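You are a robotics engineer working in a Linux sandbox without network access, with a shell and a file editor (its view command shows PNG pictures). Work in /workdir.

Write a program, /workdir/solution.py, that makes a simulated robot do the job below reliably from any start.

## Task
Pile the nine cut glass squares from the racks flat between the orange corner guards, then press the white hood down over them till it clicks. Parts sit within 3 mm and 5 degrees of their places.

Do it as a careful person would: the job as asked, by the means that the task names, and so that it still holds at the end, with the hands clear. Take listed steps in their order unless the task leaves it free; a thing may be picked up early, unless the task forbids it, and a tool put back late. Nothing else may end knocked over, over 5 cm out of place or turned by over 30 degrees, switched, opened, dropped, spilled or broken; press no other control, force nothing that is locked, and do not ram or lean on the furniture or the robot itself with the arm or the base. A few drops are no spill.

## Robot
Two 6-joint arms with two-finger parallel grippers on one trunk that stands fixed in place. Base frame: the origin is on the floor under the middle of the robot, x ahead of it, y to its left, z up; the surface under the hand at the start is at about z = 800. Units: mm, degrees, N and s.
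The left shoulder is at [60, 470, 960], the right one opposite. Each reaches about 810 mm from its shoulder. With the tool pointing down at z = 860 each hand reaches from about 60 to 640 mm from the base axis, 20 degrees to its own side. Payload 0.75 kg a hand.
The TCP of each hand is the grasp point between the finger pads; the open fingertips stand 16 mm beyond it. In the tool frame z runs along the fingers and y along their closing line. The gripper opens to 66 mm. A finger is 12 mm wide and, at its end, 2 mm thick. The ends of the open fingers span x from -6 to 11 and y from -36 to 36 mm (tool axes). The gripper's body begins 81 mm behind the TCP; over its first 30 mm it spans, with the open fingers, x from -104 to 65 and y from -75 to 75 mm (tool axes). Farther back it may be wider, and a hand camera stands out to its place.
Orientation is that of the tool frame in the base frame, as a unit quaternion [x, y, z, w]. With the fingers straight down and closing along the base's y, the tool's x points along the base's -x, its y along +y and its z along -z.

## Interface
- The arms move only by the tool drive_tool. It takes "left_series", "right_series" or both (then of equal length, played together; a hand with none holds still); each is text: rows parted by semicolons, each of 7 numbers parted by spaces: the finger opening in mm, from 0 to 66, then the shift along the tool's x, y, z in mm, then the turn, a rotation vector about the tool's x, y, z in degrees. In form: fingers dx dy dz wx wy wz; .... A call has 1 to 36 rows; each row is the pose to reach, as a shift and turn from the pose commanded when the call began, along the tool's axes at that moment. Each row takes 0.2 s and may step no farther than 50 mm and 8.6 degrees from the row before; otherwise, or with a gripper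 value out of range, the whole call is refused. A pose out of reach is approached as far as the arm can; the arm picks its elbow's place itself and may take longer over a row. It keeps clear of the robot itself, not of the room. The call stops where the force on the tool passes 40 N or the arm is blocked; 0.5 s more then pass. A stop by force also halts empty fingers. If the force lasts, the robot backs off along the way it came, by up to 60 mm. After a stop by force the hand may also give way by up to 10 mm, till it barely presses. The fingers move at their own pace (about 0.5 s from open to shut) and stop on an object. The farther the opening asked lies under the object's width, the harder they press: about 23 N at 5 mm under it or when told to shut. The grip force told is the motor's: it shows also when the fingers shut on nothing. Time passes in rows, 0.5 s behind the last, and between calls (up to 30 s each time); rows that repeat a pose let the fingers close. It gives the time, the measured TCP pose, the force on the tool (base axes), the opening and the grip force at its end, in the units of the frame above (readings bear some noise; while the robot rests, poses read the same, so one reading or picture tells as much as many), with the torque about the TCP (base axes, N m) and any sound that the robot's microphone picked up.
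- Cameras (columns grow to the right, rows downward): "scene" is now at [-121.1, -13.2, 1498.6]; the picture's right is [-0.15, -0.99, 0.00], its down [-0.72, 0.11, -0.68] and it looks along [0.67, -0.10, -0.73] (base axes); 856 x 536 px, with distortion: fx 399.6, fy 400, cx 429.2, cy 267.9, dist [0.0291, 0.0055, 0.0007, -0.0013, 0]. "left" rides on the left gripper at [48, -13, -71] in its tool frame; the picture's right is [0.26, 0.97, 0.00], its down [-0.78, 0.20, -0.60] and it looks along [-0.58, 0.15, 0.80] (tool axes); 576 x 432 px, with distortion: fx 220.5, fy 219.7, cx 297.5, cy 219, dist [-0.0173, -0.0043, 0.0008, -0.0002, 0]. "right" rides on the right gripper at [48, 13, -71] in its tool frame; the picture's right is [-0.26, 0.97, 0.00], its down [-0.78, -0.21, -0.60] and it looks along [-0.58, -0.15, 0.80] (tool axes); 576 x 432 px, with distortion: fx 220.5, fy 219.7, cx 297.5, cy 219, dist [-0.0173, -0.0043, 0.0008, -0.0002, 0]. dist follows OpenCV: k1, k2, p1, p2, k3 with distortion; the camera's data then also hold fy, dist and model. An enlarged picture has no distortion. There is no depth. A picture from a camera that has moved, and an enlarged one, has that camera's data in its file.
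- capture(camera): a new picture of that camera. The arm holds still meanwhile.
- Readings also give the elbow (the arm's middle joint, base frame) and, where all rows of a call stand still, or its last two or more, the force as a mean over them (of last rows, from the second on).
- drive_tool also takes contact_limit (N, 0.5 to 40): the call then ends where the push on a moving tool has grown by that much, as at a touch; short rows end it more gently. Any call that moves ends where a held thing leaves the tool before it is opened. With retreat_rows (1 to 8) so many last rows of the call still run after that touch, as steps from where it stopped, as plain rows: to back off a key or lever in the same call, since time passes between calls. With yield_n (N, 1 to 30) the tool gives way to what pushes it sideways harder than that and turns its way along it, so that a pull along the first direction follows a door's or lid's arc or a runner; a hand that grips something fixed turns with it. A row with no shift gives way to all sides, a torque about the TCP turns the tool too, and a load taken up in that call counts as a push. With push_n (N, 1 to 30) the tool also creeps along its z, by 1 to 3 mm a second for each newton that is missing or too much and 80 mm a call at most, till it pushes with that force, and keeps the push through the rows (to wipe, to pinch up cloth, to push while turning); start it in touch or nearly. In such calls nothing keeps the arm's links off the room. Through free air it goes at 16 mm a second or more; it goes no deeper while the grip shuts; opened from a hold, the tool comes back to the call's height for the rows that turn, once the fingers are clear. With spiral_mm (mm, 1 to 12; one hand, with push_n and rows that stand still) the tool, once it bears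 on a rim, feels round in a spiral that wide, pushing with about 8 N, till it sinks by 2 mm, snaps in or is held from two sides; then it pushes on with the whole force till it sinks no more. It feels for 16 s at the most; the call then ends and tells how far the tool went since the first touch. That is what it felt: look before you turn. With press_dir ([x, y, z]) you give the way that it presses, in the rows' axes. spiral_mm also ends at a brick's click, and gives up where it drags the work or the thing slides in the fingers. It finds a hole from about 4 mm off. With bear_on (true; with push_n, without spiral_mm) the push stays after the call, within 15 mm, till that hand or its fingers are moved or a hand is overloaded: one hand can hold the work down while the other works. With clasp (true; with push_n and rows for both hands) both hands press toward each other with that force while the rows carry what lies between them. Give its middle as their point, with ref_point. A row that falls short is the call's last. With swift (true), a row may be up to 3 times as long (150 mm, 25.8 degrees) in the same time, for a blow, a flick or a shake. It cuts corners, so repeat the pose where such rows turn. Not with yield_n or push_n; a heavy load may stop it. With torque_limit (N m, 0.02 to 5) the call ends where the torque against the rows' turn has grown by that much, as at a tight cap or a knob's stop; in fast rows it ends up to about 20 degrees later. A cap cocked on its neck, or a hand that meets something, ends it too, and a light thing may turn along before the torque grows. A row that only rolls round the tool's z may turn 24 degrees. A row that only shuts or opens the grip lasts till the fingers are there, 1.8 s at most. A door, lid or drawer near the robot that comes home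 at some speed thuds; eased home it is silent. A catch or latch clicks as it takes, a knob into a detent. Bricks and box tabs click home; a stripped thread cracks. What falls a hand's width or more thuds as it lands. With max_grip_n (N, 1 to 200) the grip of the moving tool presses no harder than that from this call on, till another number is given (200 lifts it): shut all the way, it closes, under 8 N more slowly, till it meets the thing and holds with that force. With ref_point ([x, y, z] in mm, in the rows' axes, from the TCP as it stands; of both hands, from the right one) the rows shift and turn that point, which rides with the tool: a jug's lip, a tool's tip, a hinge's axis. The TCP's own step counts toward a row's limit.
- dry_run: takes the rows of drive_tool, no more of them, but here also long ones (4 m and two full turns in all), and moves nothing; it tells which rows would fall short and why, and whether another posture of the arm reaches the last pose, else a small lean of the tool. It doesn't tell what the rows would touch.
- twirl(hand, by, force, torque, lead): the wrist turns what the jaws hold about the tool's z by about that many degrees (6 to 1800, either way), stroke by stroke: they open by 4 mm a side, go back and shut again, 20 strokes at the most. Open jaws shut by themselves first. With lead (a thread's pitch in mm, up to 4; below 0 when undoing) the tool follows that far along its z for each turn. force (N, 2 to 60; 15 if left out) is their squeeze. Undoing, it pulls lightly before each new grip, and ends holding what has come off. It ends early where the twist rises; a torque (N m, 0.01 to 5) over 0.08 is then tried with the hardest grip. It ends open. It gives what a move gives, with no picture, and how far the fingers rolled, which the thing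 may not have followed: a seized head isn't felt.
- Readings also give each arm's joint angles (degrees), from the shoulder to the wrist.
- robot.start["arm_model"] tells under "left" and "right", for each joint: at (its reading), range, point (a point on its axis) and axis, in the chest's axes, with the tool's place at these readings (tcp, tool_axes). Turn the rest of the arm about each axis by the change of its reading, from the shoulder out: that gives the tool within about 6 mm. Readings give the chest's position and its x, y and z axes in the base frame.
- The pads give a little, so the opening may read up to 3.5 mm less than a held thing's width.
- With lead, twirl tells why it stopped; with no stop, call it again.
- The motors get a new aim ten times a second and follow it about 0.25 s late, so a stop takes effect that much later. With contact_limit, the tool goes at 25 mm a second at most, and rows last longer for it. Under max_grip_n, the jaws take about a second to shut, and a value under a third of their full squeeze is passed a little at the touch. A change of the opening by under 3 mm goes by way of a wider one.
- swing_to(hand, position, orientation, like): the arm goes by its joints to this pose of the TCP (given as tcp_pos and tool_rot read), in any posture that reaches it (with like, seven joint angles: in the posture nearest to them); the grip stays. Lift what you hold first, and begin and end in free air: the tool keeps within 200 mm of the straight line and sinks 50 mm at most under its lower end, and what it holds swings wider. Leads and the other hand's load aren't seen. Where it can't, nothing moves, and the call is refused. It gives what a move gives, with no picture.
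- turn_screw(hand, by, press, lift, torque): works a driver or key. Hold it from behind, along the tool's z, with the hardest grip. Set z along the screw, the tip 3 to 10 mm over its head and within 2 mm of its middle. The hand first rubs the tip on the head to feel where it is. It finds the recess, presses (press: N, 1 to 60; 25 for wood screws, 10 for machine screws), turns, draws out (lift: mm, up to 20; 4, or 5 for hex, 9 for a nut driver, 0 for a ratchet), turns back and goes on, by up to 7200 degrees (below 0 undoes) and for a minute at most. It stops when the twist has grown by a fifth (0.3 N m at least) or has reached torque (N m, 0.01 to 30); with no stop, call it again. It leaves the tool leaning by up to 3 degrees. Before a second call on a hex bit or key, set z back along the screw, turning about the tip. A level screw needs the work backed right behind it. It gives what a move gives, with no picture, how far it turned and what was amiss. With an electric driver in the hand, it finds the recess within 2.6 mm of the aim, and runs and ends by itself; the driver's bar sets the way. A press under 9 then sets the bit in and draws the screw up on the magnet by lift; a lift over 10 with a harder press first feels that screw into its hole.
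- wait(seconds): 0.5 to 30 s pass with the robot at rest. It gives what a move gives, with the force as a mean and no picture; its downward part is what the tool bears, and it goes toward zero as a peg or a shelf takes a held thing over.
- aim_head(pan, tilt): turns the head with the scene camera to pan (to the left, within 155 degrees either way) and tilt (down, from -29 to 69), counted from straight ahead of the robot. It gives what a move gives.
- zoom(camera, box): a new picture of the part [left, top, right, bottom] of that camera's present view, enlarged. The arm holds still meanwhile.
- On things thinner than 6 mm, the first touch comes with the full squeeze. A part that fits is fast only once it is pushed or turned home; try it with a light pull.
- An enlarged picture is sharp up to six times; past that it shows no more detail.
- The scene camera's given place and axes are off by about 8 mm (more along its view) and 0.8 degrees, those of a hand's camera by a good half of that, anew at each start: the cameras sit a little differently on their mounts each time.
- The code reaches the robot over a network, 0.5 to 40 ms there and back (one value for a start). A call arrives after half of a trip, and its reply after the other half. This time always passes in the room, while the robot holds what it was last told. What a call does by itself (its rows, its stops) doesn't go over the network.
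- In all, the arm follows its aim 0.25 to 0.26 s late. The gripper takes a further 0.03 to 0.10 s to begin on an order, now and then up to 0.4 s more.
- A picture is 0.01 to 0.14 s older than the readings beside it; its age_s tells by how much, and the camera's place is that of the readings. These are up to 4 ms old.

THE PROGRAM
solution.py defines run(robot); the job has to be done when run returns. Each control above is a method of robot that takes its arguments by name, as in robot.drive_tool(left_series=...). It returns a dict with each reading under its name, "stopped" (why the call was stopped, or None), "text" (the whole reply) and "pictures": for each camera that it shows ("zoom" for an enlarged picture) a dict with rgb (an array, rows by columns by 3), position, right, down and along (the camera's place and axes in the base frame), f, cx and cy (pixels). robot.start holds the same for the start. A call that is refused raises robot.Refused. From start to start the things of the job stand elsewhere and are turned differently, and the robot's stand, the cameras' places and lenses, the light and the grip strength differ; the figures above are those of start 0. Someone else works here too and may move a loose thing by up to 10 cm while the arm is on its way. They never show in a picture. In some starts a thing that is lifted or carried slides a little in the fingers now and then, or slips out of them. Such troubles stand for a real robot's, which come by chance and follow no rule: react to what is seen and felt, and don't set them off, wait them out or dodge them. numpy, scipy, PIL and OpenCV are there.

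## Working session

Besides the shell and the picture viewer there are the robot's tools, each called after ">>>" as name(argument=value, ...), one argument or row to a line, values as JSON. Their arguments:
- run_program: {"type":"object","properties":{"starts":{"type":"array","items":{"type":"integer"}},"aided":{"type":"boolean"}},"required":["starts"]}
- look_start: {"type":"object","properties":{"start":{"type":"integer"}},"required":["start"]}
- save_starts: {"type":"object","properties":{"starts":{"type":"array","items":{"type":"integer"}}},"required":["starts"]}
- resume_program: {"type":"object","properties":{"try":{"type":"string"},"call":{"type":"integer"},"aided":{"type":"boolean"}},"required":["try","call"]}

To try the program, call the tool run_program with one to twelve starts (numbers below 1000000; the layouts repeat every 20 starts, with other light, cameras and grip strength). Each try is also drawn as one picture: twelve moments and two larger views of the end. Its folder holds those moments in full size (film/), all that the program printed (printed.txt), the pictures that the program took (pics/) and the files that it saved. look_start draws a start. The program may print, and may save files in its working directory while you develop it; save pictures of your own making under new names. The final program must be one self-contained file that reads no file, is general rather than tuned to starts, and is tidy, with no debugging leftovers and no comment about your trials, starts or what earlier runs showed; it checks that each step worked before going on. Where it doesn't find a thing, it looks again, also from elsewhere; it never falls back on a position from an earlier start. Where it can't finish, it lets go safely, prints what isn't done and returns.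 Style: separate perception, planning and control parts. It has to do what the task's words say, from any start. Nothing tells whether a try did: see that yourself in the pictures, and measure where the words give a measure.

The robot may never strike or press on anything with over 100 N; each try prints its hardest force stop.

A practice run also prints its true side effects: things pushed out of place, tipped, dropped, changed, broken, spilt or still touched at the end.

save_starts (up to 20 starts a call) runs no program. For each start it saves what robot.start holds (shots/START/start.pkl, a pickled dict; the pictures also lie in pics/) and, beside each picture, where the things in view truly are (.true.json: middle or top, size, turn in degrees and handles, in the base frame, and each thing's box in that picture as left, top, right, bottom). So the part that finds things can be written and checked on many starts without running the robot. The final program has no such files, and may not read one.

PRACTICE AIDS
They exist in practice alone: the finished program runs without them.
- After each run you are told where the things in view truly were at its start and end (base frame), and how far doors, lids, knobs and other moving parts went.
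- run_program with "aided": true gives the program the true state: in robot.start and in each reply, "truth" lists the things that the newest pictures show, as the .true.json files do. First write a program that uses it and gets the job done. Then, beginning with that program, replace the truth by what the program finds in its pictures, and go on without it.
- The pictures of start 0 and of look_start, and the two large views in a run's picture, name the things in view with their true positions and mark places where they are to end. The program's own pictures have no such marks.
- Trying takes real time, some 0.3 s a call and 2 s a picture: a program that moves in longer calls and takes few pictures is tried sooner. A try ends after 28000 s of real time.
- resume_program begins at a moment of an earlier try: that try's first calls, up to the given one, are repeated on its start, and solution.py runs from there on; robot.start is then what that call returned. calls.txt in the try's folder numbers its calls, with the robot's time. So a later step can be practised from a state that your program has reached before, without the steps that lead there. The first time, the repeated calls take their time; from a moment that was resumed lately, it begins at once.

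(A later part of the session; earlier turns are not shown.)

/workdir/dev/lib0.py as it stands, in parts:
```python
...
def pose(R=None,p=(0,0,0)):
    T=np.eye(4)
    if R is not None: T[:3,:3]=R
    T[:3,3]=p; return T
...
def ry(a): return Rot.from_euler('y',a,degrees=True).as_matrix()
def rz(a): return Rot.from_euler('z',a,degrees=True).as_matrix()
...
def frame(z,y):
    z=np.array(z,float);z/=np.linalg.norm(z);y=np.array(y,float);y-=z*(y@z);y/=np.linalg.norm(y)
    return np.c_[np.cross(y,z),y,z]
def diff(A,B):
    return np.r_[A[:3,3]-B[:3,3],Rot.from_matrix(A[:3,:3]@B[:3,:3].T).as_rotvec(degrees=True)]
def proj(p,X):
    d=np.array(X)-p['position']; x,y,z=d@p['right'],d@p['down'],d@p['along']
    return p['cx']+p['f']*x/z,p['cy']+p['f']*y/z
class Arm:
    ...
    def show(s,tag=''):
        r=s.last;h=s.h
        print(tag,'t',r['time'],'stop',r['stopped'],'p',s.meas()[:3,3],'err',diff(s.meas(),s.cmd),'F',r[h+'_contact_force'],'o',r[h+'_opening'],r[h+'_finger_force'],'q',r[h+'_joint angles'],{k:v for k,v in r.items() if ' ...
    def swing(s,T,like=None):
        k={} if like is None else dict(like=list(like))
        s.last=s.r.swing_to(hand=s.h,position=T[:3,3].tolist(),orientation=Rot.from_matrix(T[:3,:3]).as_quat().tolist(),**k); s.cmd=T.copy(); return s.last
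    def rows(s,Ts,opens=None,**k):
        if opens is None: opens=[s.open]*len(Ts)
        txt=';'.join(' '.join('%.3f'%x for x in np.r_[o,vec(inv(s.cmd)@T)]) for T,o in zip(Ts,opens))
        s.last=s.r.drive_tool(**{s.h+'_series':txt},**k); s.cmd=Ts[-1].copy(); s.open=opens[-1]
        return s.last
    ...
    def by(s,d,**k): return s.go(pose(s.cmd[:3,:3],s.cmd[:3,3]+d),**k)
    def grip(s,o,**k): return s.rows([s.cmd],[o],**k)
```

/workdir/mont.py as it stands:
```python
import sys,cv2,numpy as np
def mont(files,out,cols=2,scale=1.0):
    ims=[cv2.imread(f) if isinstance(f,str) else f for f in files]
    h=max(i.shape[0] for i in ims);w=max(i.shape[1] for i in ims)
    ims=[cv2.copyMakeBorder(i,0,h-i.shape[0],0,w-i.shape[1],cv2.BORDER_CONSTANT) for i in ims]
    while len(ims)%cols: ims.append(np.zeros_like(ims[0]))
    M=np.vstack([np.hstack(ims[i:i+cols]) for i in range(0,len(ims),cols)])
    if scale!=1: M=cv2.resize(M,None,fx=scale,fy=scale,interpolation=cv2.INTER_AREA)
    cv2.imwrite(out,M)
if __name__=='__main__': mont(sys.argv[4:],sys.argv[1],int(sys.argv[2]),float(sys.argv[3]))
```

```bash
cd /workdir; head -58 runs/005_start1/printed.txt; cd runs/005_start1/pics; ls *.png; python3 /workdir/mont.py /workdir/pics/m.png 2 1 $(ls *.png | tail -4 | grep -v scene)
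```

```text
swing t 4.2 stop None p [ 390.   277.8 1001. ] err [-1.   -1.2   1.    0.08  0.24  0.32] F [0.7, -1.5, 3.0] o 65.7 0.0 q [30.2, 5.4, 0.0, 94.7, 0.0, 80.2, -59.5] {}
wait t 5.7 stop None p [ 389.9  277.9 1000. ] err [-1.1  -1.1   0.    0.08  0.24  0.32] F [0.9, -0.7, 3.4] o 65.7 0.2 q [30.2, 5.4, 0.0, 94.8, 0.0, 80.1, -59.5] {}
wait t 7.2 stop None p [389.8 278.  999.5] err [-1.2  -1.   -0.5   0.16  0.32  0.32] F [-0.3, 0.3, 2.8] o 65.7 0.1 q [30.2, 5.5, 0.0, 94.9, 0.0, 80.0, -59.5] {}
wait t 8.8 stop None p [389.9 278.2 999.2] err [-1.1  -0.8  -0.8   0.16  0.32  0.32] F [0.5, 0.2, 2.0] o 65.7 0.0 q [30.2, 5.5, 0.0, 94.9, -0.1, 80.0, -59.5] {}
0 1 [ 392.5  279.  1000. ] [-2.3  -0.4  -1.3   0.24  0.41  0.32] [-2.7, 0.3, 0.3] [0.02, 0.05, 0.0]
0 1 [ 394.  279. 1000.] [-3.2   0.5  -3.3   0.41  0.73  0.32] [-5.7, 2.8, -2.0] [-0.07, -0.03, 0.0]
0 1 [ 395.5  279.  1000. ] [-3.1   0.6  -4.3   0.49  0.65  0.32] [-6.7, 2.6, -2.4] [-0.1, -0.14, 0.04]
0 1 [ 397.  279. 1000.] [-3.3   0.8  -4.3   0.49  0.81  0.32] [-6.7, 3.2, -3.5] [-0.08, -0.13, 0.03]
0 1 [ 398.5  279.  1000. ] [-3.4   0.2  -4.6   0.49  0.81  0.32] [-6.4, 3.2, -2.9] [-0.13, -0.1, -0.02]
0 1 [ 400.  279. 1000.] [-3.8  -0.4  -4.6   0.49  0.81  0.32] [-7.3, 3.0, -2.8] [-0.06, -0.12, 0.02]
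0 1 [ 401.5  279.  1000. ] [-3.3   0.1  -4.5   0.49  0.81  0.32] [-6.9, 3.9, -2.5] [-0.12, -0.09, 0.04]
0 1 [ 403.  279. 1000.] [-3.4   0.   -4.3   0.41  0.73  0.16] [-7.8, 4.0, -2.1] [-0.1, -0.09, 0.02]
0 -1 [ 401.5  279.  1000. ] [-1.7   0.   -4.2   0.41  0.73  0.16] [-3.5, 2.2, -0.5] [-0.08, -0.08, 0.02]
0 -1 [ 400.  279. 1000.] [-0.2   0.   -4.2   0.41  0.73  0.32] [0.5, -0.2, 1.0] [0.05, 0.05, 0.0]
0 -1 [ 398.5  279.  1000. ] [ 1.2   0.1  -4.4   0.49  0.81  0.32] [4.1, -1.6, 2.9] [-0.02, 0.06, -0.03]
0 -1 [ 397.  279. 1000.] [ 0.9   0.4  -6.8   0.57  1.05  0.16] [5.8, -2.5, 2.9] [0.04, 0.11, -0.02]
0 -1 [ 395.5  279.  1000. ] [ 1.2   0.5  -8.1   0.81  1.3   0.16] [5.2, -2.7, 1.9] [0.09, 0.13, -0.03]
0 -1 [ 394.  279. 1000.] [ 1.4   0.7  -9.8   0.89  1.54  0.16] [7.1, -3.5, 2.2] [0.07, 0.14, -0.03]
0 -1 [ 392.5  279.  1000. ] [  1.6   -0.1  -10.9    0.97   1.62   0.32] [7.1, -3.3, 2.0] [0.06, 0.14, 0.02]
0 -1 [ 391.  279. 1000.] [  1.6    0.   -12.1    1.13   1.78   0.32] [8.2, -4.0, 2.0] [0.03, 0.14, 0.01]
1 1 [ 391.   280.5 1000. ] [  0.3   -0.8  -13.5    1.22   1.86   0.32] [7.3, -4.6, 1.2] [0.05, 0.14, 0.02]
1 1 [ 391.  282. 1000.] [  0.3   -1.9  -13.8    1.13   1.94   0.32] [8.1, -4.7, 1.3] [0.05, 0.13, 0.02]
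1 1 [ 391.   283.5 1000. ] [  0.6   -2.4  -14.     1.13   1.94   0.32] [7.3, -5.3, 1.1] [0.05, 0.16, 0.03]
1 1 [ 391.  285. 1000.] [  0.9   -2.2  -13.2    1.13   1.78   0.16] [8.2, -4.9, 1.8] [0.04, 0.1, -0.03]
1 1 [ 391.   286.5 1000. ] [  1.5   -2.1  -13.5    1.13   1.94   0.16] [7.6, -4.4, 1.6] [0.02, 0.09, 0.02]
1 1 [ 391.  288. 1000.] [  0.8   -2.1  -13.1    1.13   1.94   0.16] [7.1, -5.2, 0.5] [0.05, 0.05, 0.01]
1 1 [ 391.   289.5 1000. ] [  1.7   -1.9  -13.1    1.13   1.94   0.16] [8.0, -5.1, 1.2] [0.07, 0.12, 0.02]
1 1 [ 391.  291. 1000.] [  1.    -1.8  -12.3    1.13   1.94   0.16] [6.7, -4.9, 1.5] [0.01, 0.03, 0.01]
1 -1 [ 391.   289.5 1000. ] [  1.2   -0.1  -12.4    0.97   1.78   0.32] [6.8, -3.3, 1.1] [0.09, 0.15, 0.0]
1 -1 [ 391.  288. 1000.] [  0.8    0.8  -12.4    0.97   1.78   0.16] [4.0, -1.3, 0.2] [0.06, 0.09, 0.0]
1 -1 [ 391.   286.5 1000. ] [  0.4    2.2  -12.4    0.97   1.78   0.16] [2.1, -0.8, -1.4] [0.01, 0.09, 0.0]
1 -1 [ 391.  285. 1000.] [ -0.2    2.1  -12.     0.97   1.78   0.16] [0.6, 0.2, -1.8] [0.02, 0.03, 0.03]
1 -1 [ 391.   283.5 1000. ] [ -0.6    2.7  -12.     1.05   1.7    0.16] [-2.1, 1.7, -2.2] [-0.04, 0.0, 0.03]
1 -1 [ 391.  282. 1000.] [ -1.5    2.8  -11.5    1.05   1.7    0.16] [-3.2, 1.4, -4.3] [-0.07, -0.09, 0.01]
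1 -1 [ 391.   280.5 1000. ] [ -1.     2.5  -10.4    0.89   1.54   0.16] [-3.1, 2.7, -3.2] [-0.1, -0.08, -0.03]
1 -1 [ 391.  279. 1000.] [-1.9   2.7  -9.8   0.89  1.54  0.32] [-4.3, 3.1, -4.0] [-0.05, -0.15, -0.04]
2 1 [ 391.   279.  1001.5] [ -2.1    2.1  -10.5    0.97   1.62   0.32] [-3.0, 2.9, -3.4] [-0.08, -0.14, -0.03]
2 1 [ 391.  279. 1003.] [ -1.8    2.   -10.8    0.89   1.54   0.32] [-3.7, 3.1, -4.1] [-0.09, -0.07, 0.0]
2 1 [ 391.   279.  1004.5] [ -2.     2.   -11.2    0.97   1.62   0.32] [-3.7, 2.5, -3.7] [-0.07, -0.13, -0.01]
2 1 [ 391.  279. 1006.] [ -1.7    1.5  -11.     0.97   1.62   0.32] [-3.4, 3.0, -4.1] [-0.1, -0.11, 0.01]
2 1 [ 391.   279.  1007.5] [ -1.5    1.7  -11.4    0.97   1.62   0.16] [-4.0, 2.1, -3.8] [-0.08, -0.13, 0.0]
2 1 [ 391.  279. 1009.] [ -1.9    1.9  -12.5    1.05   1.7    0.16] [-3.9, 1.0, -4.1] [-0.08, -0.14, 0.02]
2 1 [ 391.   279.  1010.5] [ -1.4    1.4  -12.     0.97   1.62   0.16] [-2.9, 2.7, -4.2] [-0.1, -0.1, -0.01]
2 1 [ 391.  279. 1012.] [ -1.8    1.6  -13.1    1.13   1.78   0.16] [-2.8, 1.6, -2.9] [-0.05, -0.14, -0.02]
2 -1 [ 391.   279.  1010.5] [ -1.8    1.6  -11.4    1.05   1.7    0.16] [-2.7, 1.4, -2.7] [0.0, 0.11, 0.02]
2 -1 [ 391.  279. 1009.] [-1.4   1.4  -9.7   0.97  1.62  0.16] [1.8, -1.1, 0.0] [0.08, 0.13, 0.01]
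2 -1 [ 391.   279.  1007.5] [-0.1   0.7  -8.1   0.81  1.3   0.16] [2.1, 0.1, 1.6] [0.09, 0.17, -0.02]
2 -1 [ 391.  279. 1006.] [ 0.4   0.4  -6.7   0.73  1.05  0.16] [3.6, -1.5, 2.7] [0.07, 0.18, 0.01]
2 -1 [ 391.   279.  1004.5] [ 1.2  -0.2  -5.7   0.57  0.89  0.16] [4.6, -1.9, 3.4] [0.04, 0.13, 0.01]
2 -1 [ 391.  279. 1003.] [ 1.1  -0.2  -4.4   0.57  0.89  0.16] [3.7, -1.6, 3.2] [0.08, 0.15, -0.02]
2 -1 [ 391.   279.  1001.5] [ 0.4   0.2  -5.5   0.57  0.89  0.16] [4.6, -2.9, 3.3] [0.07, 0.12, 0.0]
2 -1 [ 391.  279. 1000.] [ 0.9   0.   -4.3   0.49  0.81  0.16] [3.3, -1.4, 2.6] [0.08, 0.14, -0.03]
rot 0 1 [ 0.5   0.6  -5.6   0.21  0.65  0.33] [4.1, -2.8, 2.5] [0.01, 0.12, 0.02]
rot 0 1 [-0.9   2.2  -5.7   0.42  0.97  0.01] [-4.5, 2.9, -2.0] [-0.13, -0.09, 0.01]
rot 0 1 [-0.9   1.9  -5.5  -0.02  0.81  0.01] [-3.9, 2.7, -0.5] [-0.06, 0.05, 0.03]
rot 0 1 [-1.4   2.6  -5.5   0.19  0.97  0.02] [-6.4, 3.6, -4.1] [-0.14, -0.11, 0.0]
rot 0 1 [-1.6   2.2  -5.3   0.24  0.49  0.01] [-6.1, 3.1, -2.1] [-0.12, -0.09, 0.0]
rot 0 -1 [-2.6   1.1  -5.2   0.52  0.81 -0.06] [-5.3, 1.7, -1.1] [0.05, 0.01, 0.02]
000_left.png
000_right.png
000_scene.png
096_left.png
100_left.png
101_scene.png
102_zoom.png
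```

View /workdir/pics/m.png

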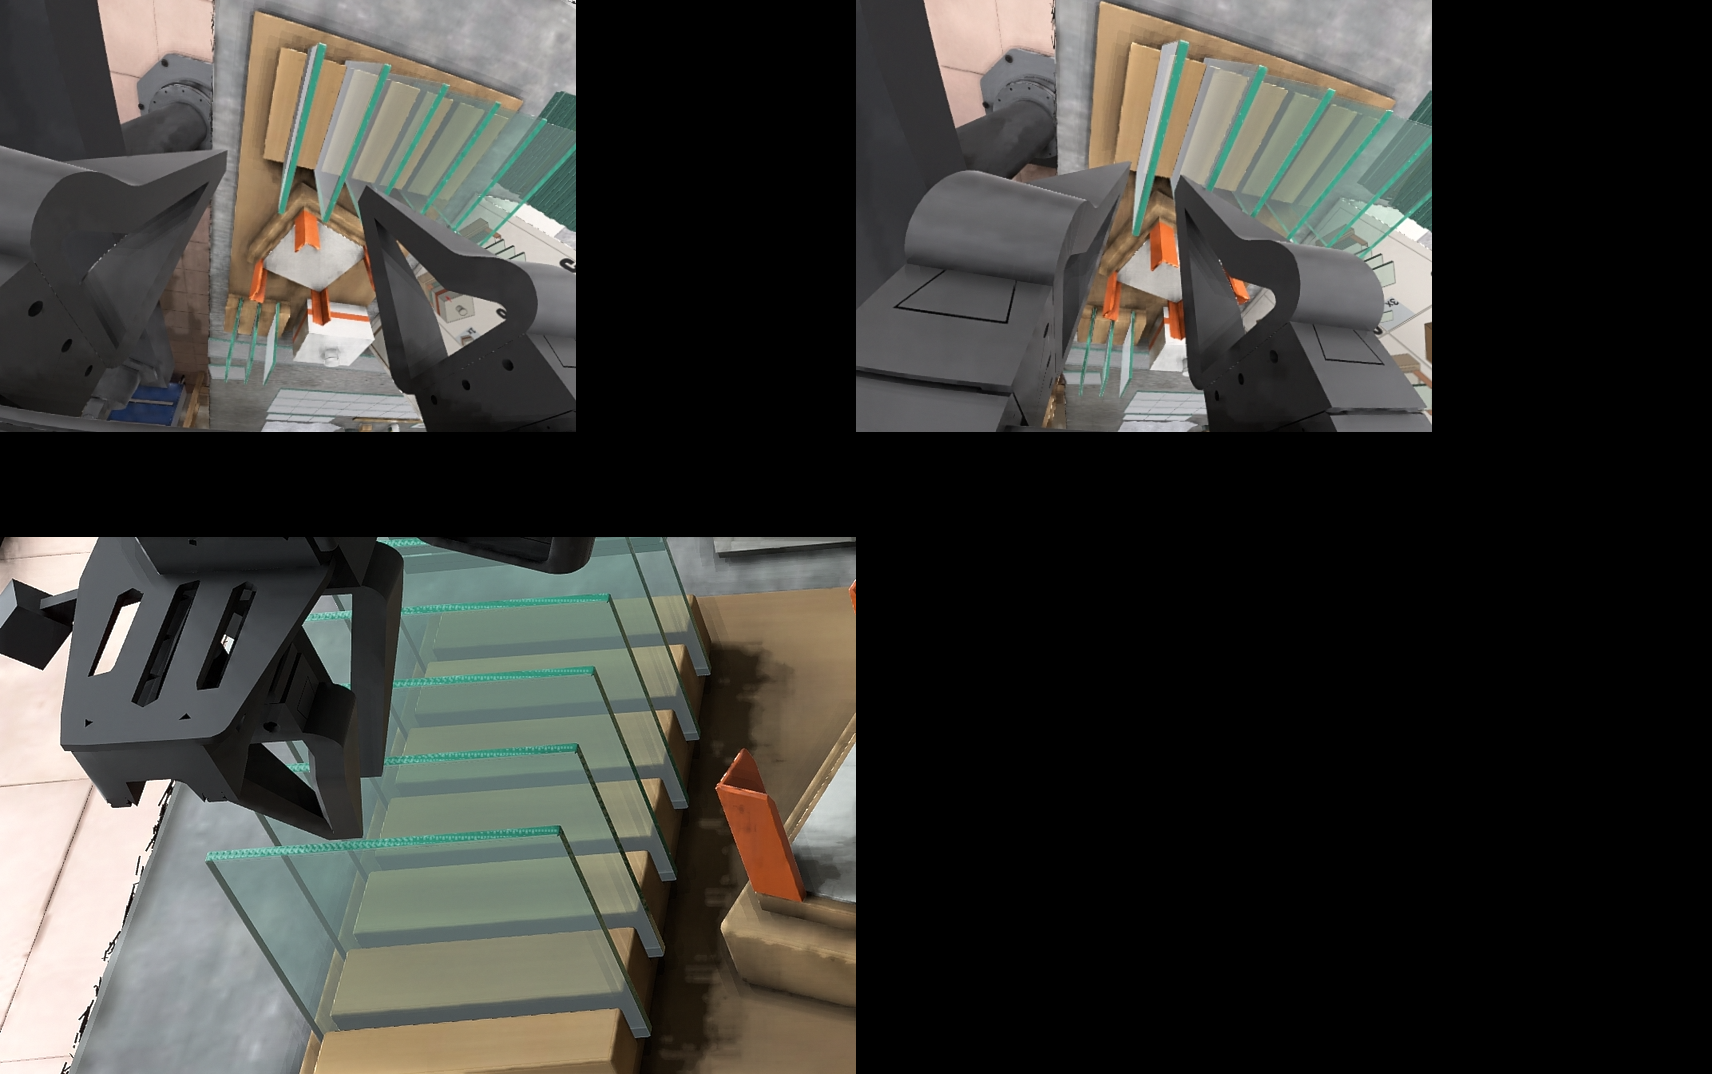

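```bash
cd /workdir; cat > solution.py <<'E'
import sys; sys.path.insert(0,'/workdir/dev')
from lib0 import *
def run(robot):
    L,R=Arm(robot,'left'),Arm(robot,'right')
    R.swing(pose(frame([0,0,-1],[0,1,0]),[300,-520,1150]))
    L.swing(pose(frame([0,0,-1],[1,0,0]),[391,279,1000])); L.show('swing')
    L.grip(24); L.by([0,0,-40]); L.by([0,0,-36]); L.show()
    p=robot.capture(camera='scene')['pictures']['scene']
    def z(c,w=72):
        u,v=proj(p,c); return robot.zoom(camera='scene',box=[u-w,v-w*.625,u+w,v+w*.625])
    z([391,279,920])
    robot.capture(camera='left')
    L.grip(0); L.show('grip')
    robot.capture(camera='left')
    L.by([0,0,40],step=8); L.show('lift')
    L.by([0,0,110]); L.show('lift')
    r=robot.capture(camera='left'); print([t for t in r['truth'] if t['centre'][2]>950 and 'cut' in t['name']])
    u=np.array([np.cos(np.radians(-21)),np.sin(np.radians(-21)),0]); w=np.array([0,0,1.])
    th=np.radians(40); zz=u*np.cos(th)-w*np.sin(th); n=u*np.sin(th)+w*np.cos(th)
    far=np.array([456,107,930])+u*50
    for sg in (-1,1):
        T=pose(frame(zz,sg*n),far-zz*105+w*60)
        L.swing(T); L.show('sw')
        L.by([0,0,-60]); L.show('hover')
        r=robot.capture(camera='left'); print([t for t in r['truth'] if t['centre'][2]>920 and 'cut' in t['name']])
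        robot.zoom(camera='left',box=[200,0,480,210])
        z(far-zz*55,80)
        L.by([0,0,80])
E
```

```text
(no output)
```

>>> run_program(
  starts=[1],
  aided=true,
)

```text
start 1: the program crashed; ended at 12 s after 14 calls; force stops 0; side effects: pile square0 is still touched; picture: runs/006_start1/film.png
truly, at the start (base frame, mm): square packing base middle [456.0, 107.0, 858.0], turned 159.0 degrees; cut glass square middle [391.0, 279.0, 871.0], turned -90.0 degrees; cut glass square middle [427.0, 279.0, 871.0], turned -90.0 degrees; cut glass square middle [463.0, 279.0, 871.0], turned -90.0 degrees; cut glass square middle [499.0, 279.0, 871.0], turned -90.0 degrees; cut glass square middle [535.0, 279.0, 871.0], turned -90.0 degrees; cut glass square middle [571.0, 279.0, 871.0], turned -90.0 degrees; cut glass square middle [366.0, -122.0, 871.0], turned -90.0 degrees; cut glass square middle [402.0, -121.0, 871.0], turned -90.0 degrees; cut glass square middle [438.0, -121.0, 871.0], turned -90.0 degrees; white packing hood middle [557.0, -116.0, 855.0], turned -90.0 degrees; packing board middle [481.0, 79.0, 818.0], turned -90.0 degrees; first square of the single glass strip middle [352.0, -347.0, 802.0], turned -91.0 degrees; second square of the single glass strip middle [461.0, -349.0, 802.0], turned -91.0 degrees; third square of the single glass strip middle [570.0, -351.0, 802.0], turned -91.0 degrees; leaflet middle [758.0, 28.0, 933.0], turned -88.0 degrees
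truly, at the end (base frame, mm): square packing base middle [456.0, 107.0, 858.0], turned 159.0 degrees; cut glass square middle [392.0, 279.0, 1002.0], turned -91.0 degrees; cut glass square middle [427.0, 279.0, 871.0], turned -90.0 degrees; cut glass square middle [463.0, 279.0, 871.0], turned -90.0 degrees; cut glass square middle [499.0, 279.0, 871.0], turned -90.0 degrees; cut glass square middle [535.0, 279.0, 871.0], turned -90.0 degrees; cut glass square middle [571.0, 279.0, 871.0], turned -90.0 degrees; cut glass square middle [366.0, -122.0, 871.0], turned -90.0 degrees; cut glass square middle [402.0, -121.0, 871.0], turned -90.0 degrees; cut glass square middle [438.0, -121.0, 871.0], turned -90.0 degrees; white packing hood middle [557.0, -116.0, 855.0], turned -90.0 degrees; packing board middle [481.0, 79.0, 818.0], turned -90.0 degrees; top square of the stack middle [725.0, 316.0, 973.0], turned -89.0 degrees; single glass square middle [358.0, -517.0, 802.0], turned -83.0 degrees; stacked glass square middle [724.0, 317.0, 963.0], turned -90.0 degrees; stacked glass square middle [727.0, 315.0, 968.0], turned -90.0 degrees
swing t 4.2 stop None p [ 390.4  278.  1000.8] err [-0.6  -1.    0.8   0.08  0.24  0.16] F [0.8, -1.4, 3.0] o 65.7 0.0 q [30.2, 5.4, 0.0, 94.7, 0.0, 80.2, -59.7] {}
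 t 7.7 stop None p [391.9 279.  925.6] err [0.9  0.   1.6  0.16 0.32 0.16] F [1.1, -1.4, 2.1] o 23.3 0.0 q [29.9, 9.7, 0.0, 103.9, -0.1, 66.8, -59.9] {}
grip t 8.8 stop None p [391.7 279.3 924.2] err [0.7  0.3  0.2  0.16 0.32 0.49] F [2.4, -2.5, 12.8] o 4.4 33.0 q [29.9, 9.7, 0.0, 104.2, -0.1, 66.4, -59.6] {}
lift t 10.4 stop None p [388.5 281.3 945. ] err [ -2.5    2.3  -19.     1.54   2.19   0.65] F [0.8, -0.4, -5.7] o 4.4 33.6 q [30.0, 9.1, 0.0, 100.9, -0.3, 72.8, -59.3] {}
lift t 12.1 stop None p [ 392.8  277.9 1054.6] err [  1.8   -1.1  -19.4    1.7    2.51   0.32] F [-0.2, 0.5, -5.7] o 4.4 33.2 q [30.1, 6.8, 0.0, 82.5, -0.2, 93.7, -59.7] {}
[{'name': 'cut glass square', 'centre': [392.0, 279.0, 1002.0], 'size': [109.0, 109.0, 5.0], 'yaw': -91.0, 'tilt': 90, 'foot_top_z': [946.0, 1058.0]}]
Traceback (most recent call last):
  File "solution.py", line 23, in run
    L.swing(T); L.show('sw')
    ~~~~~~~^^^
  File "/workdir/dev/lib0.py", line 31, in swing
    s.last=s.r.swing_to(hand=s.h,position=T[:3,3].tolist(),orientation=Rot.from_matrix(T[:3,:3]).as_quat().tolist(),**k); s.cmd=T.copy(); return s.last
           ~~~~~~~~~~~~^^^^^^^^^^^^^^^^^^^^^^^^^^^^^^^^^^^^^^^^^^^^^^^^^^^^^^^^^^^^^^^^^^^^^^^^^^^^^^^^^^^^^^^^^^^^^^^^^
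Refused: it found no way there; nothing moved
```

```bash
cd /workdir/dev; cat >> lib0.py <<'E'
class Kin:
    def __init__(s,start,h):
        m=start['arm_model'][h]; P=np.array(m['point']); s.sg=m['axis'][0][2]
        s.o=P[1]+start['chest position']; s.l1=np.linalg.norm(P[3]-P[1]); s.l2=np.linalg.norm(P[5]-P[3]); s.l3=np.linalg.norm(np.array(m['tcp'])-P[5])
        e=P[3]-P[1]; s.k=np.degrees(np.arccos(e[2]/s.l1))-m['at'][1]
        s.lim=np.array(m['range'])[[0,1,3,4,5,6]]
    def fk(s,q):
        A=rz(s.sg*q[0]); e=s.o+A@ry(q[1]+s.k)[:,2]*s.l1; B=A@ry(q[1]+q[2]); w=e+B[:,2]*s.l2
        R=B@rz(s.sg*q[3])@ry(q[4])@rz(s.sg*q[5]); return pose(R,w+R[:,2]*s.l3)
    def ik(s,T):
        w=T[:3,3]-T[:3,2]*s.l3-s.o; r=np.hypot(*w[:2]); d=np.linalg.norm(w)
        if d>s.l1+s.l2: return []
        ps=np.degrees(np.arctan2(w[1],w[0])); a=np.degrees(np.arctan2(r,w[2]))
        b=np.degrees(np.arccos((s.l1**2+d*d-s.l2**2)/(2*s.l1*d))); c=180-np.degrees(np.arccos((s.l1**2+s.l2**2-d*d)/(2*s.l1*s.l2)))
        q2=a-b-s.k; q3=c+s.k; M=(rz(ps)@ry(q2+q3)).T@T[:3,:3]; out=[]
        for g in (1,-1):
            q5=g*np.degrees(np.arccos(np.clip(M[2,2],-1,1))); q4=np.degrees(np.arctan2(g*M[1,2],g*M[0,2])); q6=np.degrees(np.arctan2(g*M[2,1],-g*M[2,0]))
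            q=np.array([s.sg*ps,q2,q3,s.sg*q4,q5,s.sg*q6])
            if np.all(q>s.lim[:,0]) and np.all(q<s.lim[:,1]): out.append(q)
        return out
def layout(s):
    T={}
    for c in ['scene','left','right']:
        for t in json.load(open(f'/workdir/shots/{s}/pics/000_{c}.true.json'))['things']: T[(t['name'],tuple(t['centre']))]=t
    return list(T.values())
def start(s): return pickle.load(open(f'/workdir/shots/{s}/start.pkl','rb'))
E
cat > t1.py <<'E'
from lib0 import *
for s in range(0,20,3):
    d=start(s)
    for h in('left','right'):
        K=Kin(d,h); q=np.array(d['arm_model'][h]['at'])[[0,1,3,4,5,6]]
        print(s,h,K.o,round(K.l1,1),round(K.l2,1),round(K.l3,1),round(K.k,2),diff(K.fk(q),pose(Rot.from_quat(d[h+'_tool_rot']).as_matrix(),d[h+'_tcp_pos'])),K.ik(K.fk(q))[0]-q)
d=start(1);K=Kin(d,'left')
for q,p,o in [([54.7,-1.4,113.3,117.7,40.9,-169.9],[250.9,.5,1149.9],[0.654, 0.269, -0.271, 0.654]),([54.8,-1.2,113.4,117.4,40.3,-79.4],[251.7, 0.1, 1145.3],[0.269, 0.659, -0.649, 0.268]),([-11.5,-17.7,92.1,0,106.7,-11.4],[305.5, 519.9, 1144.7],[-0.001, 1.0, -0.003, -0.01]),([47.1,29,61.1,.3,90.7,46.6],[396.4, 107.2, 993.2],[0.003, 1.0, 0.004, -0.006])]:
    print(diff(K.fk(q),pose(Rot.from_quat(o).as_matrix(),p)))
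for s in range(20):
    L=layout(s); b=[t for t in L if 'base' in t['name']][0]
    print(s,b['centre'][:2],b['yaw'])
    for h in('left','right'):
        K=Kin(d,h)
        for k in range(4):
            a=(b['yaw']+90*k+180)%360-180; u=rz(a)[:,0]; w=np.array([0,0,1.]); th=np.radians(42)
            zz=u*np.cos(th)-w*np.sin(th); n=u*np.sin(th)+w*np.cos(th)
            T=pose(frame(zz,n*(-1 if h=='left' else 1)*-1*-1),np.r_[b['centre'][:2],875]+u*52-zz*105)
            Q=K.ik(T)
            if Q: print('    ',h,a,[np.round(q).astype(int).tolist() for q in Q])
E
python3 t1.py
```

```text
0 left [ 60.  470.  959.7] 305.8 300.0 199.7 11.24 [-0.14  0.07 -0.34  0.05  0.02 -0.1 ] [-0.  0. -0. -0.  0.  0.]
0 right [  60.  -470.   959.7] 305.9 300.0 199.8 11.24 [ 0.12  0.08 -0.13  0.02  0.14  0.01] [ 0.  0. -0. -0.  0.  0.]
3 left [ 60.1 470.1 959.9] 305.9 300.0 199.8 11.22 [-0.04  0.28 -0.09  0.08  0.01 -0.04] [ 0.  0. -0.  0.  0.  0.]
3 right [  60.1 -469.9  959.9] 305.9 300.0 199.7 11.21 [ 0.12  0.01 -0.02 -0.02  0.11  0.07] [ 0. -0.  0.  0.  0.  0.]
6 left [ 60.1 469.9 960. ] 305.9 299.9 199.7 11.23 [-0.02 -0.15  0.04  0.04  0.04 -0.02] [0. 0. 0. 0. 0. 0.]
6 right [  60.1 -470.1  960. ] 305.9 300.0 199.7 11.23 [0.16 0.08 0.18 0.03 0.07 0.07] [ 0.  0. -0.  0.  0.  0.]
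9 left [ 60.2 470.1 959.9] 305.8 300.0 199.7 11.22 [ 0.05  0.27 -0.09  0.04  0.05 -0.02] [ 0. -0.  0. -0. -0.  0.]
9 right [  60.2 -469.9  959.9] 305.9 300.0 199.7 11.23 [ 0.16  0.11  0.06  0.01 -0.02  0.03] [-0. -0.  0. -0. -0. -0.]
12 left [ 59.9 469.8 959.7] 305.8 300.0 199.7 11.22 [-0.14 -0.14 -0.43  0.02  0.13  0.02] [ 0.  0. -0.  0.  0. -0.]
12 right [  59.9 -470.2  959.7] 305.9 300.0 199.7 11.22 [-0.11 -0.05 -0.24 -0.04  0.    0.01] [-0.  0. -0.  0.  0. -0.]
15 left [ 60.  470.  960.1] 305.8 300.0 199.7 11.23 [-0.13  0.    0.06 -0.01  0.03 -0.06] [ 0. -0.  0. -0. -0.  0.]
15 right [  60.  -470.   960.1] 305.9 300.0 199.8 11.23 [-0.13 -0.09 -0.12  0.05  0.05  0.11] [ 0.  0. -0. -0.  0.  0.]
18 left [ 60.  470.  960.1] 305.9 300.0 199.7 11.22 [ 0.07 -0.01  0.16 -0.03  0.04 -0.09] [ 0. -0.  0. -0.  0.  0.]
18 right [  60.  -470.   960.1] 305.8 300.1 199.7 11.22 [-0.13  0.13  0.18 -0.02  0.07  0.05] [ 0. -0.  0. -0.  0. -0.]
[-0.34 -0.19 -0.36  0.04 -0.    0.02]
[-0.36 -0.49 -0.   -0.06 -0.05 -0.08]
[ 0.12 -0.13  0.18  0.13 -0.07 -0.02]
[-0.39 -0.52  0.08 -0.08  0.08 -0.16]
0 [436.0, -11.0] 171.0
     left -99.0 [[37, 35, 72, 51, 57, 5], [37, 35, 72, -129, -57, -175]]
     left -9.0 [[66, 33, 76, -51, 53, 173], [66, 33, 76, 129, -53, -7]]
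     right -9.0 [[67, 40, 65, 130, -70, 2]]
     right 81.0 [[39, 25, 90, 53, 38, 13], [39, 25, 90, -127, -38, -167]]
1 [456.0, 107.0] 159.0
     left -111.0 [[24, 34, 75, 50, 76, -13], [24, 34, 75, -130, -76, 167]]
     left -21.0 [[52, 13, 109, -59, 27, 169], [52, 13, 109, 121, -27, -11]]
     right 69.0 [[51, 41, 63, 25, 32, 56], [51, 41, 63, -155, -32, -124]]
2 [465.0, -92.0] -30.0
     left -30.0 [[62, 42, 60, -37, 41, 142], [62, 42, 60, 143, -41, -38]]
     right -30.0 [[61, 40, 64, -49, 82, -169], [61, 40, 64, 131, -82, 11]]
     right 60.0 [[36, 15, 107, 54, 22, 21], [36, 15, 107, -126, -22, -159]]
3 [361.0, 146.0] -117.0
     left -117.0 [[24, 19, 100, 51, 73, -24], [24, 19, 100, -129, -73, 156]]
     left -27.0 [[59, -2, 130, 110, -25, 1]]
     left 63.0 [[65, 40, 65, -37, 106, -143]]
     right 63.0 [[64, 36, 71, -2, 25, 93]]
4 [457.0, -72.0] 138.0
     left -42.0 [[58, 34, 74, -27, 27, 125], [58, 34, 74, 153, -27, -55]]
     right -42.0 [[63, 55, 36, -47, 100, -170], [63, 55, 36, 133, -100, 10]]
     right 48.0 [[44, 14, 107, 17, 11, 71], [44, 14, 107, -163, -11, -109]]
5 [502.0, 118.0] -60.0
     left -60.0 [[30, 18, 102, 55, 27, 17], [30, 18, 102, -125, -27, -163]]
     left 30.0 [[56, 39, 65, -49, 78, -171], [56, 39, 65, 131, -78, 9]]
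     right 30.0 [[60, 55, 36, -29, 49, 131], [60, 55, 36, 151, -49, -49]]
6 [409.0, -43.0] 16.0
     left 16.0 [[72, 60, 25, 132, -91, -5]]
     left -74.0 [[49, 26, 89, 44, 27, 32], [49, 26, 89, -136, -27, -148]]
     right 16.0 [[64, 20, 99, 122, -41, -3]]
     right 106.0 [[33, 29, 84, 53, 63, -7], [33, 29, 84, -127, -63, 173]]
7 [413.0, 11.0] -137.0
     left -137.0 [[35, 60, 26, 48, 101, -5], [35, 60, 26, -132, -101, 175]]
     left -47.0 [[55, 17, 103, -25, 14, 120], [55, 17, 103, 155, -14, -60]]
     right 43.0 [[58, 21, 97, -37, 19, 136], [58, 21, 97, 143, -19, -44]]
     right 133.0 [[37, 61, 25, 48, 98, -1]]
8 [351.0, -35.0] 69.0
     left -111.0 [[44, 32, 78, 52, 60, -1]]
     left -21.0 [[74, 26, 88, 126, -47, -5]]
     right 69.0 [[50, 9, 115, 56, 17, 22], [50, 9, 115, -124, -17, -158]]
     right 159.0 [[39, 59, 28, 45, 114, -19]]
     right -21.0 [[76, 37, 70, -48, 84, -163], [76, 37, 70, 132, -84, 17]]
9 [570.0, 161.0] 26.0
     left 26.0 [[47, 38, 67, 130, -68, 1]]
     left -64.0 [[19, 26, 88, 53, 41, 11], [19, 26, 88, -127, -41, -169]]
10 [386.0, -31.0] 78.0
     left -102.0 [[42, 32, 79, 52, 54, 4]]
     left -12.0 [[72, 32, 79, 128, -54, -4]]
     right 78.0 [[43, 16, 105, 59, 30, 10], [43, 16, 105, -121, -30, -170]]
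     right -12.0 [[72, 34, 75, -51, 73, -170], [72, 34, 75, 129, -73, 10]]
11 [357.0, 78.0] -108.0
     left -108.0 [[33, 19, 100, 55, 61, -14], [33, 19, 100, -125, -61, 166]]
     left -18.0 [[69, 10, 113, -63, 40, -175], [69, 10, 113, 117, -40, 5]]
     right 72.0 [[58, 25, 90, 32, 21, 50], [58, 25, 90, -148, -21, -130]]
12 [520.0, 118.0] 157.0
     left -113.0 [[20, 48, 48, 48, 88, -7], [20, 48, 48, -132, -88, 173]]
     left -23.0 [[43, 18, 101, -47, 21, 149], [43, 18, 101, 133, -21, -31]]
     right 67.0 [[48, 55, 36, 21, 45, 62], [48, 55, 36, -159, -45, -118]]
13 [327.0, 69.0] -87.0
     left -87.0 [[41, 7, 118, 65, 36, -4]]
     left 3.0 [[77, 20, 99, -54, 64, -164], [77, 20, 99, 126, -64, 16]]
     left -177.0 [[42, 61, 24, 40, 126, -31]]
     right 3.0 [[80, 42, 60, 130, -72, 1]]
     right 93.0 [[53, 26, 89, 52, 37, 15], [53, 26, 89, -128, -37, -165]]
14 [334.0, -49.0] 90.0
     left -90.0 [[51, 23, 94, 54, 35, 14], [51, 23, 94, -126, -35, -166]]
     left 0.0 [[79, 40, 65, 130, -73, 4]]
     right 90.0 [[42, 11, 112, 62, 39, -3]]
     right 0.0 [[77, 22, 96, -55, 63, -167], [77, 22, 96, 125, -63, 13]]
15 [327.0, 96.0] -18.0
     left -18.0 [[72, 6, 119, -64, 42, -170], [72, 6, 119, 116, -42, 10]]
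     left 72.0 [[68, 55, 35, -35, 124, -141]]
     left -108.0 [[33, 13, 108, 57, 59, -17], [33, 13, 108, -123, -59, 163]]
     right 72.0 [[62, 25, 90, 24, 19, 61], [62, 25, 90, -156, -19, -119]]
16 [463.0, 34.0] -1.0
     left -1.0 [[62, 32, 79, 128, -55, -3]]
     left -91.0 [[33, 30, 81, 53, 53, 4]]
     right -1.0 [[66, 47, 51, -48, 67, 170], [66, 47, 51, 132, -67, -10]]
     right 89.0 [[40, 38, 68, 48, 50, 16], [40, 38, 68, -132, -50, -164]]
17 [402.0, -7.0] -133.0
     left -133.0 [[37, 54, 37, 48, 93, -5], [37, 54, 37, -132, -93, 175]]
     left -43.0 [[59, 19, 100, -41, 18, 140], [59, 19, 100, 139, -18, -40]]
     right 47.0 [[56, 17, 103, -30, 14, 126], [56, 17, 103, 150, -14, -54]]
     right 137.0 [[36, 56, 34, 48, 98, -7], [36, 56, 34, -132, -98, 173]]
18 [577.0, -31.0] -3.0
     right -3.0 [[53, 49, 47, -45, 61, 160], [53, 49, 47, 135, -61, -20]]
     right 87.0 [[28, 52, 41, 45, 65, 19], [28, 52, 41, -135, -65, -161]]
19 [466.0, -36.0] 16.0
     left -74.0 [[43, 32, 78, 43, 34, 31], [43, 32, 78, -137, -34, -149]]
     right 16.0 [[58, 25, 90, -53, 39, 168], [58, 25, 90, 127, -39, -12]]
     right 106.0 [[30, 39, 65, 50, 70, -2]]
```

```bash
cd /workdir; cat >> dev/lib0.py <<'E'
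def q7(q): return [q[0],q[1],0,q[2],q[3],q[4],q[5]]
def q6(A): return np.array(A.last[A.h+'_joint angles'])[[0,1,3,4,5,6]]
def jmove(A,K,q1):
    q0=min(K.ik(A.cmd),key=lambda q:np.abs(q-q6(A)).sum())
    for n in range(2,200):
        Ts=[K.fk(q0+(q1-q0)*i/n) for i in range(n+1)]
        D=np.array([diff(a,b) for a,b in zip(Ts[1:],Ts)])
        if np.linalg.norm(D[:,:3],axis=1).max()<30 and np.linalg.norm(D[:,3:],axis=1).max()<8: break
    for i in range(1,n+1,36): A.rows(Ts[i:i+36])
E
cat > solution.py <<'E'
import sys; sys.path.insert(0,'/workdir/dev')
from lib0 import *
def run(robot):
    L,R=Arm(robot,'left'),Arm(robot,'right'); K=Kin(start(1),'left')
    L.cmd=pose(frame([0,0,-1],[1,0,0]),[391,279,1074]); L.open=0
    p=robot.capture(camera='scene')['pictures']['scene']
    def z(c,w=72):
        u,v=proj(p,c); return robot.zoom(camera='scene',box=[u-w,v-w*.625,u+w,v+w*.625])
    u=np.array([np.cos(np.radians(-21)),np.sin(np.radians(-21)),0]); w=np.array([0,0,1.])
    th=np.radians(48); zz=u*np.cos(th)-w*np.sin(th); n=u*np.sin(th)+w*np.cos(th)
    far=np.array([456,107,930])+u*50
    for sg in (1,-1):
        T=pose(frame(zz,sg*n),far-zz*105+w*70)
        print(K.ik(T))
        jmove(L,K,K.ik(T)[0]); L.show('sw')
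        L.by([0,0,-70]); L.show('hover')
        r=robot.capture(camera='left'); print([t for t in r['truth'] if t['centre'][2]>920 and 'cut' in t['name']])
        robot.zoom(camera='left',box=[200,0,480,210])
        z(far-zz*55,80)
        L.by([0,0,90])
E
```

```text
(no output)
```

>>> resume_program(
  try="006_start1",
  call=13,
  aided=true,
)

```text
start 1: the program ran to its end; ended at 26 s after 13 calls; force stops 0; side effects: pile square0 is still touched; picture: runs/007_start1/film.png
truly, at the start (base frame, mm): square packing base middle [456.0, 107.0, 858.0], turned 159.0 degrees; cut glass square middle [391.0, 279.0, 871.0], turned -90.0 degrees; cut glass square middle [427.0, 279.0, 871.0], turned -90.0 degrees; cut glass square middle [463.0, 279.0, 871.0], turned -90.0 degrees; cut glass square middle [499.0, 279.0, 871.0], turned -90.0 degrees; cut glass square middle [535.0, 279.0, 871.0], turned -90.0 degrees; cut glass square middle [571.0, 279.0, 871.0], turned -90.0 degrees; cut glass square middle [366.0, -122.0, 871.0], turned -90.0 degrees; cut glass square middle [402.0, -121.0, 871.0], turned -90.0 degrees; cut glass square middle [438.0, -121.0, 871.0], turned -90.0 degrees; white packing hood middle [557.0, -116.0, 855.0], turned -90.0 degrees; packing board middle [481.0, 79.0, 818.0], turned -90.0 degrees; first square of the single glass strip middle [352.0, -347.0, 802.0], turned -91.0 degrees; second square of the single glass strip middle [461.0, -349.0, 802.0], turned -91.0 degrees; third square of the single glass strip middle [570.0, -351.0, 802.0], turned -91.0 degrees; leaflet middle [758.0, 28.0, 933.0], turned -88.0 degrees
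truly, at the end (base frame, mm): square packing base middle [456.0, 107.0, 858.0], turned 159.0 degrees; cut glass square middle [466.0, 92.0, 1030.0], turned 67.0 degrees; cut glass square middle [427.0, 279.0, 871.0], turned -90.0 degrees; cut glass square middle [463.0, 279.0, 871.0], turned -90.0 degrees; cut glass square middle [499.0, 279.0, 871.0], turned -90.0 degrees; cut glass square middle [535.0, 279.0, 871.0], turned -90.0 degrees; cut glass square middle [571.0, 279.0, 871.0], turned -90.0 degrees; cut glass square middle [366.0, -122.0, 871.0], turned -90.0 degrees; cut glass square middle [402.0, -121.0, 871.0], turned -90.0 degrees; cut glass square middle [438.0, -121.0, 871.0], turned -90.0 degrees; white packing hood middle [557.0, -116.0, 855.0], turned -90.0 degrees; packing board middle [481.0, 79.0, 818.0], turned -90.0 degrees; single glass square middle [358.0, -517.0, 802.0], turned -83.0 degrees; stacked glass square middle [724.0, 317.0, 963.0], turned -90.0 degrees; stacked glass square middle [724.0, 316.0, 958.0], turned -90.0 degrees; stacked glass square middle [724.0, 314.0, 953.0], turned -89.0 degrees
[array([ 50.64,   7.61,  86.78, -25.42,  50.45, -50.24]), array([ 50.64,   7.61,  86.78, 154.58, -50.45, 129.76])]
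sw t 14.5 stop None p [ 436.5  116.4 1073.8] err [-0.59  2.14 -4.23  0.32  0.77  0.29] F [1.6, -0.4, 1.9] o 4.5 33.4 q [50.4, 7.8, 0.0, 87.0, -24.9, 50.8, -50.5] {}
hover t 15.9 stop None p [ 437.6  116.1 1005.5] err [ 0.51  1.84 -2.53  0.38  0.68  0.33] F [1.0, -1.2, 1.3] o 4.2 33.2 q [50.4, 10.4, 0.0, 96.8, -30.9, 39.8, -42.1] {}
[{'name': 'cut glass square', 'centre': [468.0, 99.0, 971.0], 'size': [109.0, 109.0, 5.0], 'yaw': -112.0, 'tilt': 133, 'foot_top_z': [929.0, 1013.0]}]
[array([ 50.64,   7.61,  86.78, -25.42,  50.45, 129.76]), array([ 50.64,   7.61,  86.78, 154.58, -50.45, -50.24])]
sw t 22.7 stop None p [ 438.9  112.3 1055.9] err [  1.81  -1.96 -22.13   1.99   1.76  -0.11] F [5.6, -7.0, 1.4] o 4.2 33.0 q [50.6, 9.8, 0.0, 87.1, -25.1, 50.5, 129.3] {}
hover t 24.1 stop None p [ 437.1  115.1 1005. ] err [ 0.01  0.84 -3.03  0.32  0.59  0.22] F [1.3, -1.0, 2.0] o 4.2 33.1 q [50.5, 10.4, 0.0, 96.9, -31.0, 39.5, 137.9] {}
[{'name': 'cut glass square', 'centre': [465.0, 92.0, 970.0], 'size': [109.0, 109.0, 5.0], 'yaw': 67.0, 'tilt': 47, 'foot_top_z': [928.0, 1012.0]}]
```

```bash
cd /workdir/runs/007_start1/pics; ls *.png; F=($(ls *.png | grep -v scene | tail -6)); python3 /workdir/mont.py /workdir/pics/m.png 3 1 ${F[@]}; cd ../../006_start1/pics; ls *.png;  python3 /workdir/mont.py /workdir/pics/m2.png 2 1 $(ls *.png | grep -v scene | tail -4)
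```

```text
016_left.png
017_scene.png
020_left.png
021_zoom.png
022_zoom.png
028_left.png
029_zoom.png
030_zoom.png
000_left.png
000_right.png
000_scene.png
007_scene.png
008_zoom.png
009_left.png
011_left.png
014_left.png
```

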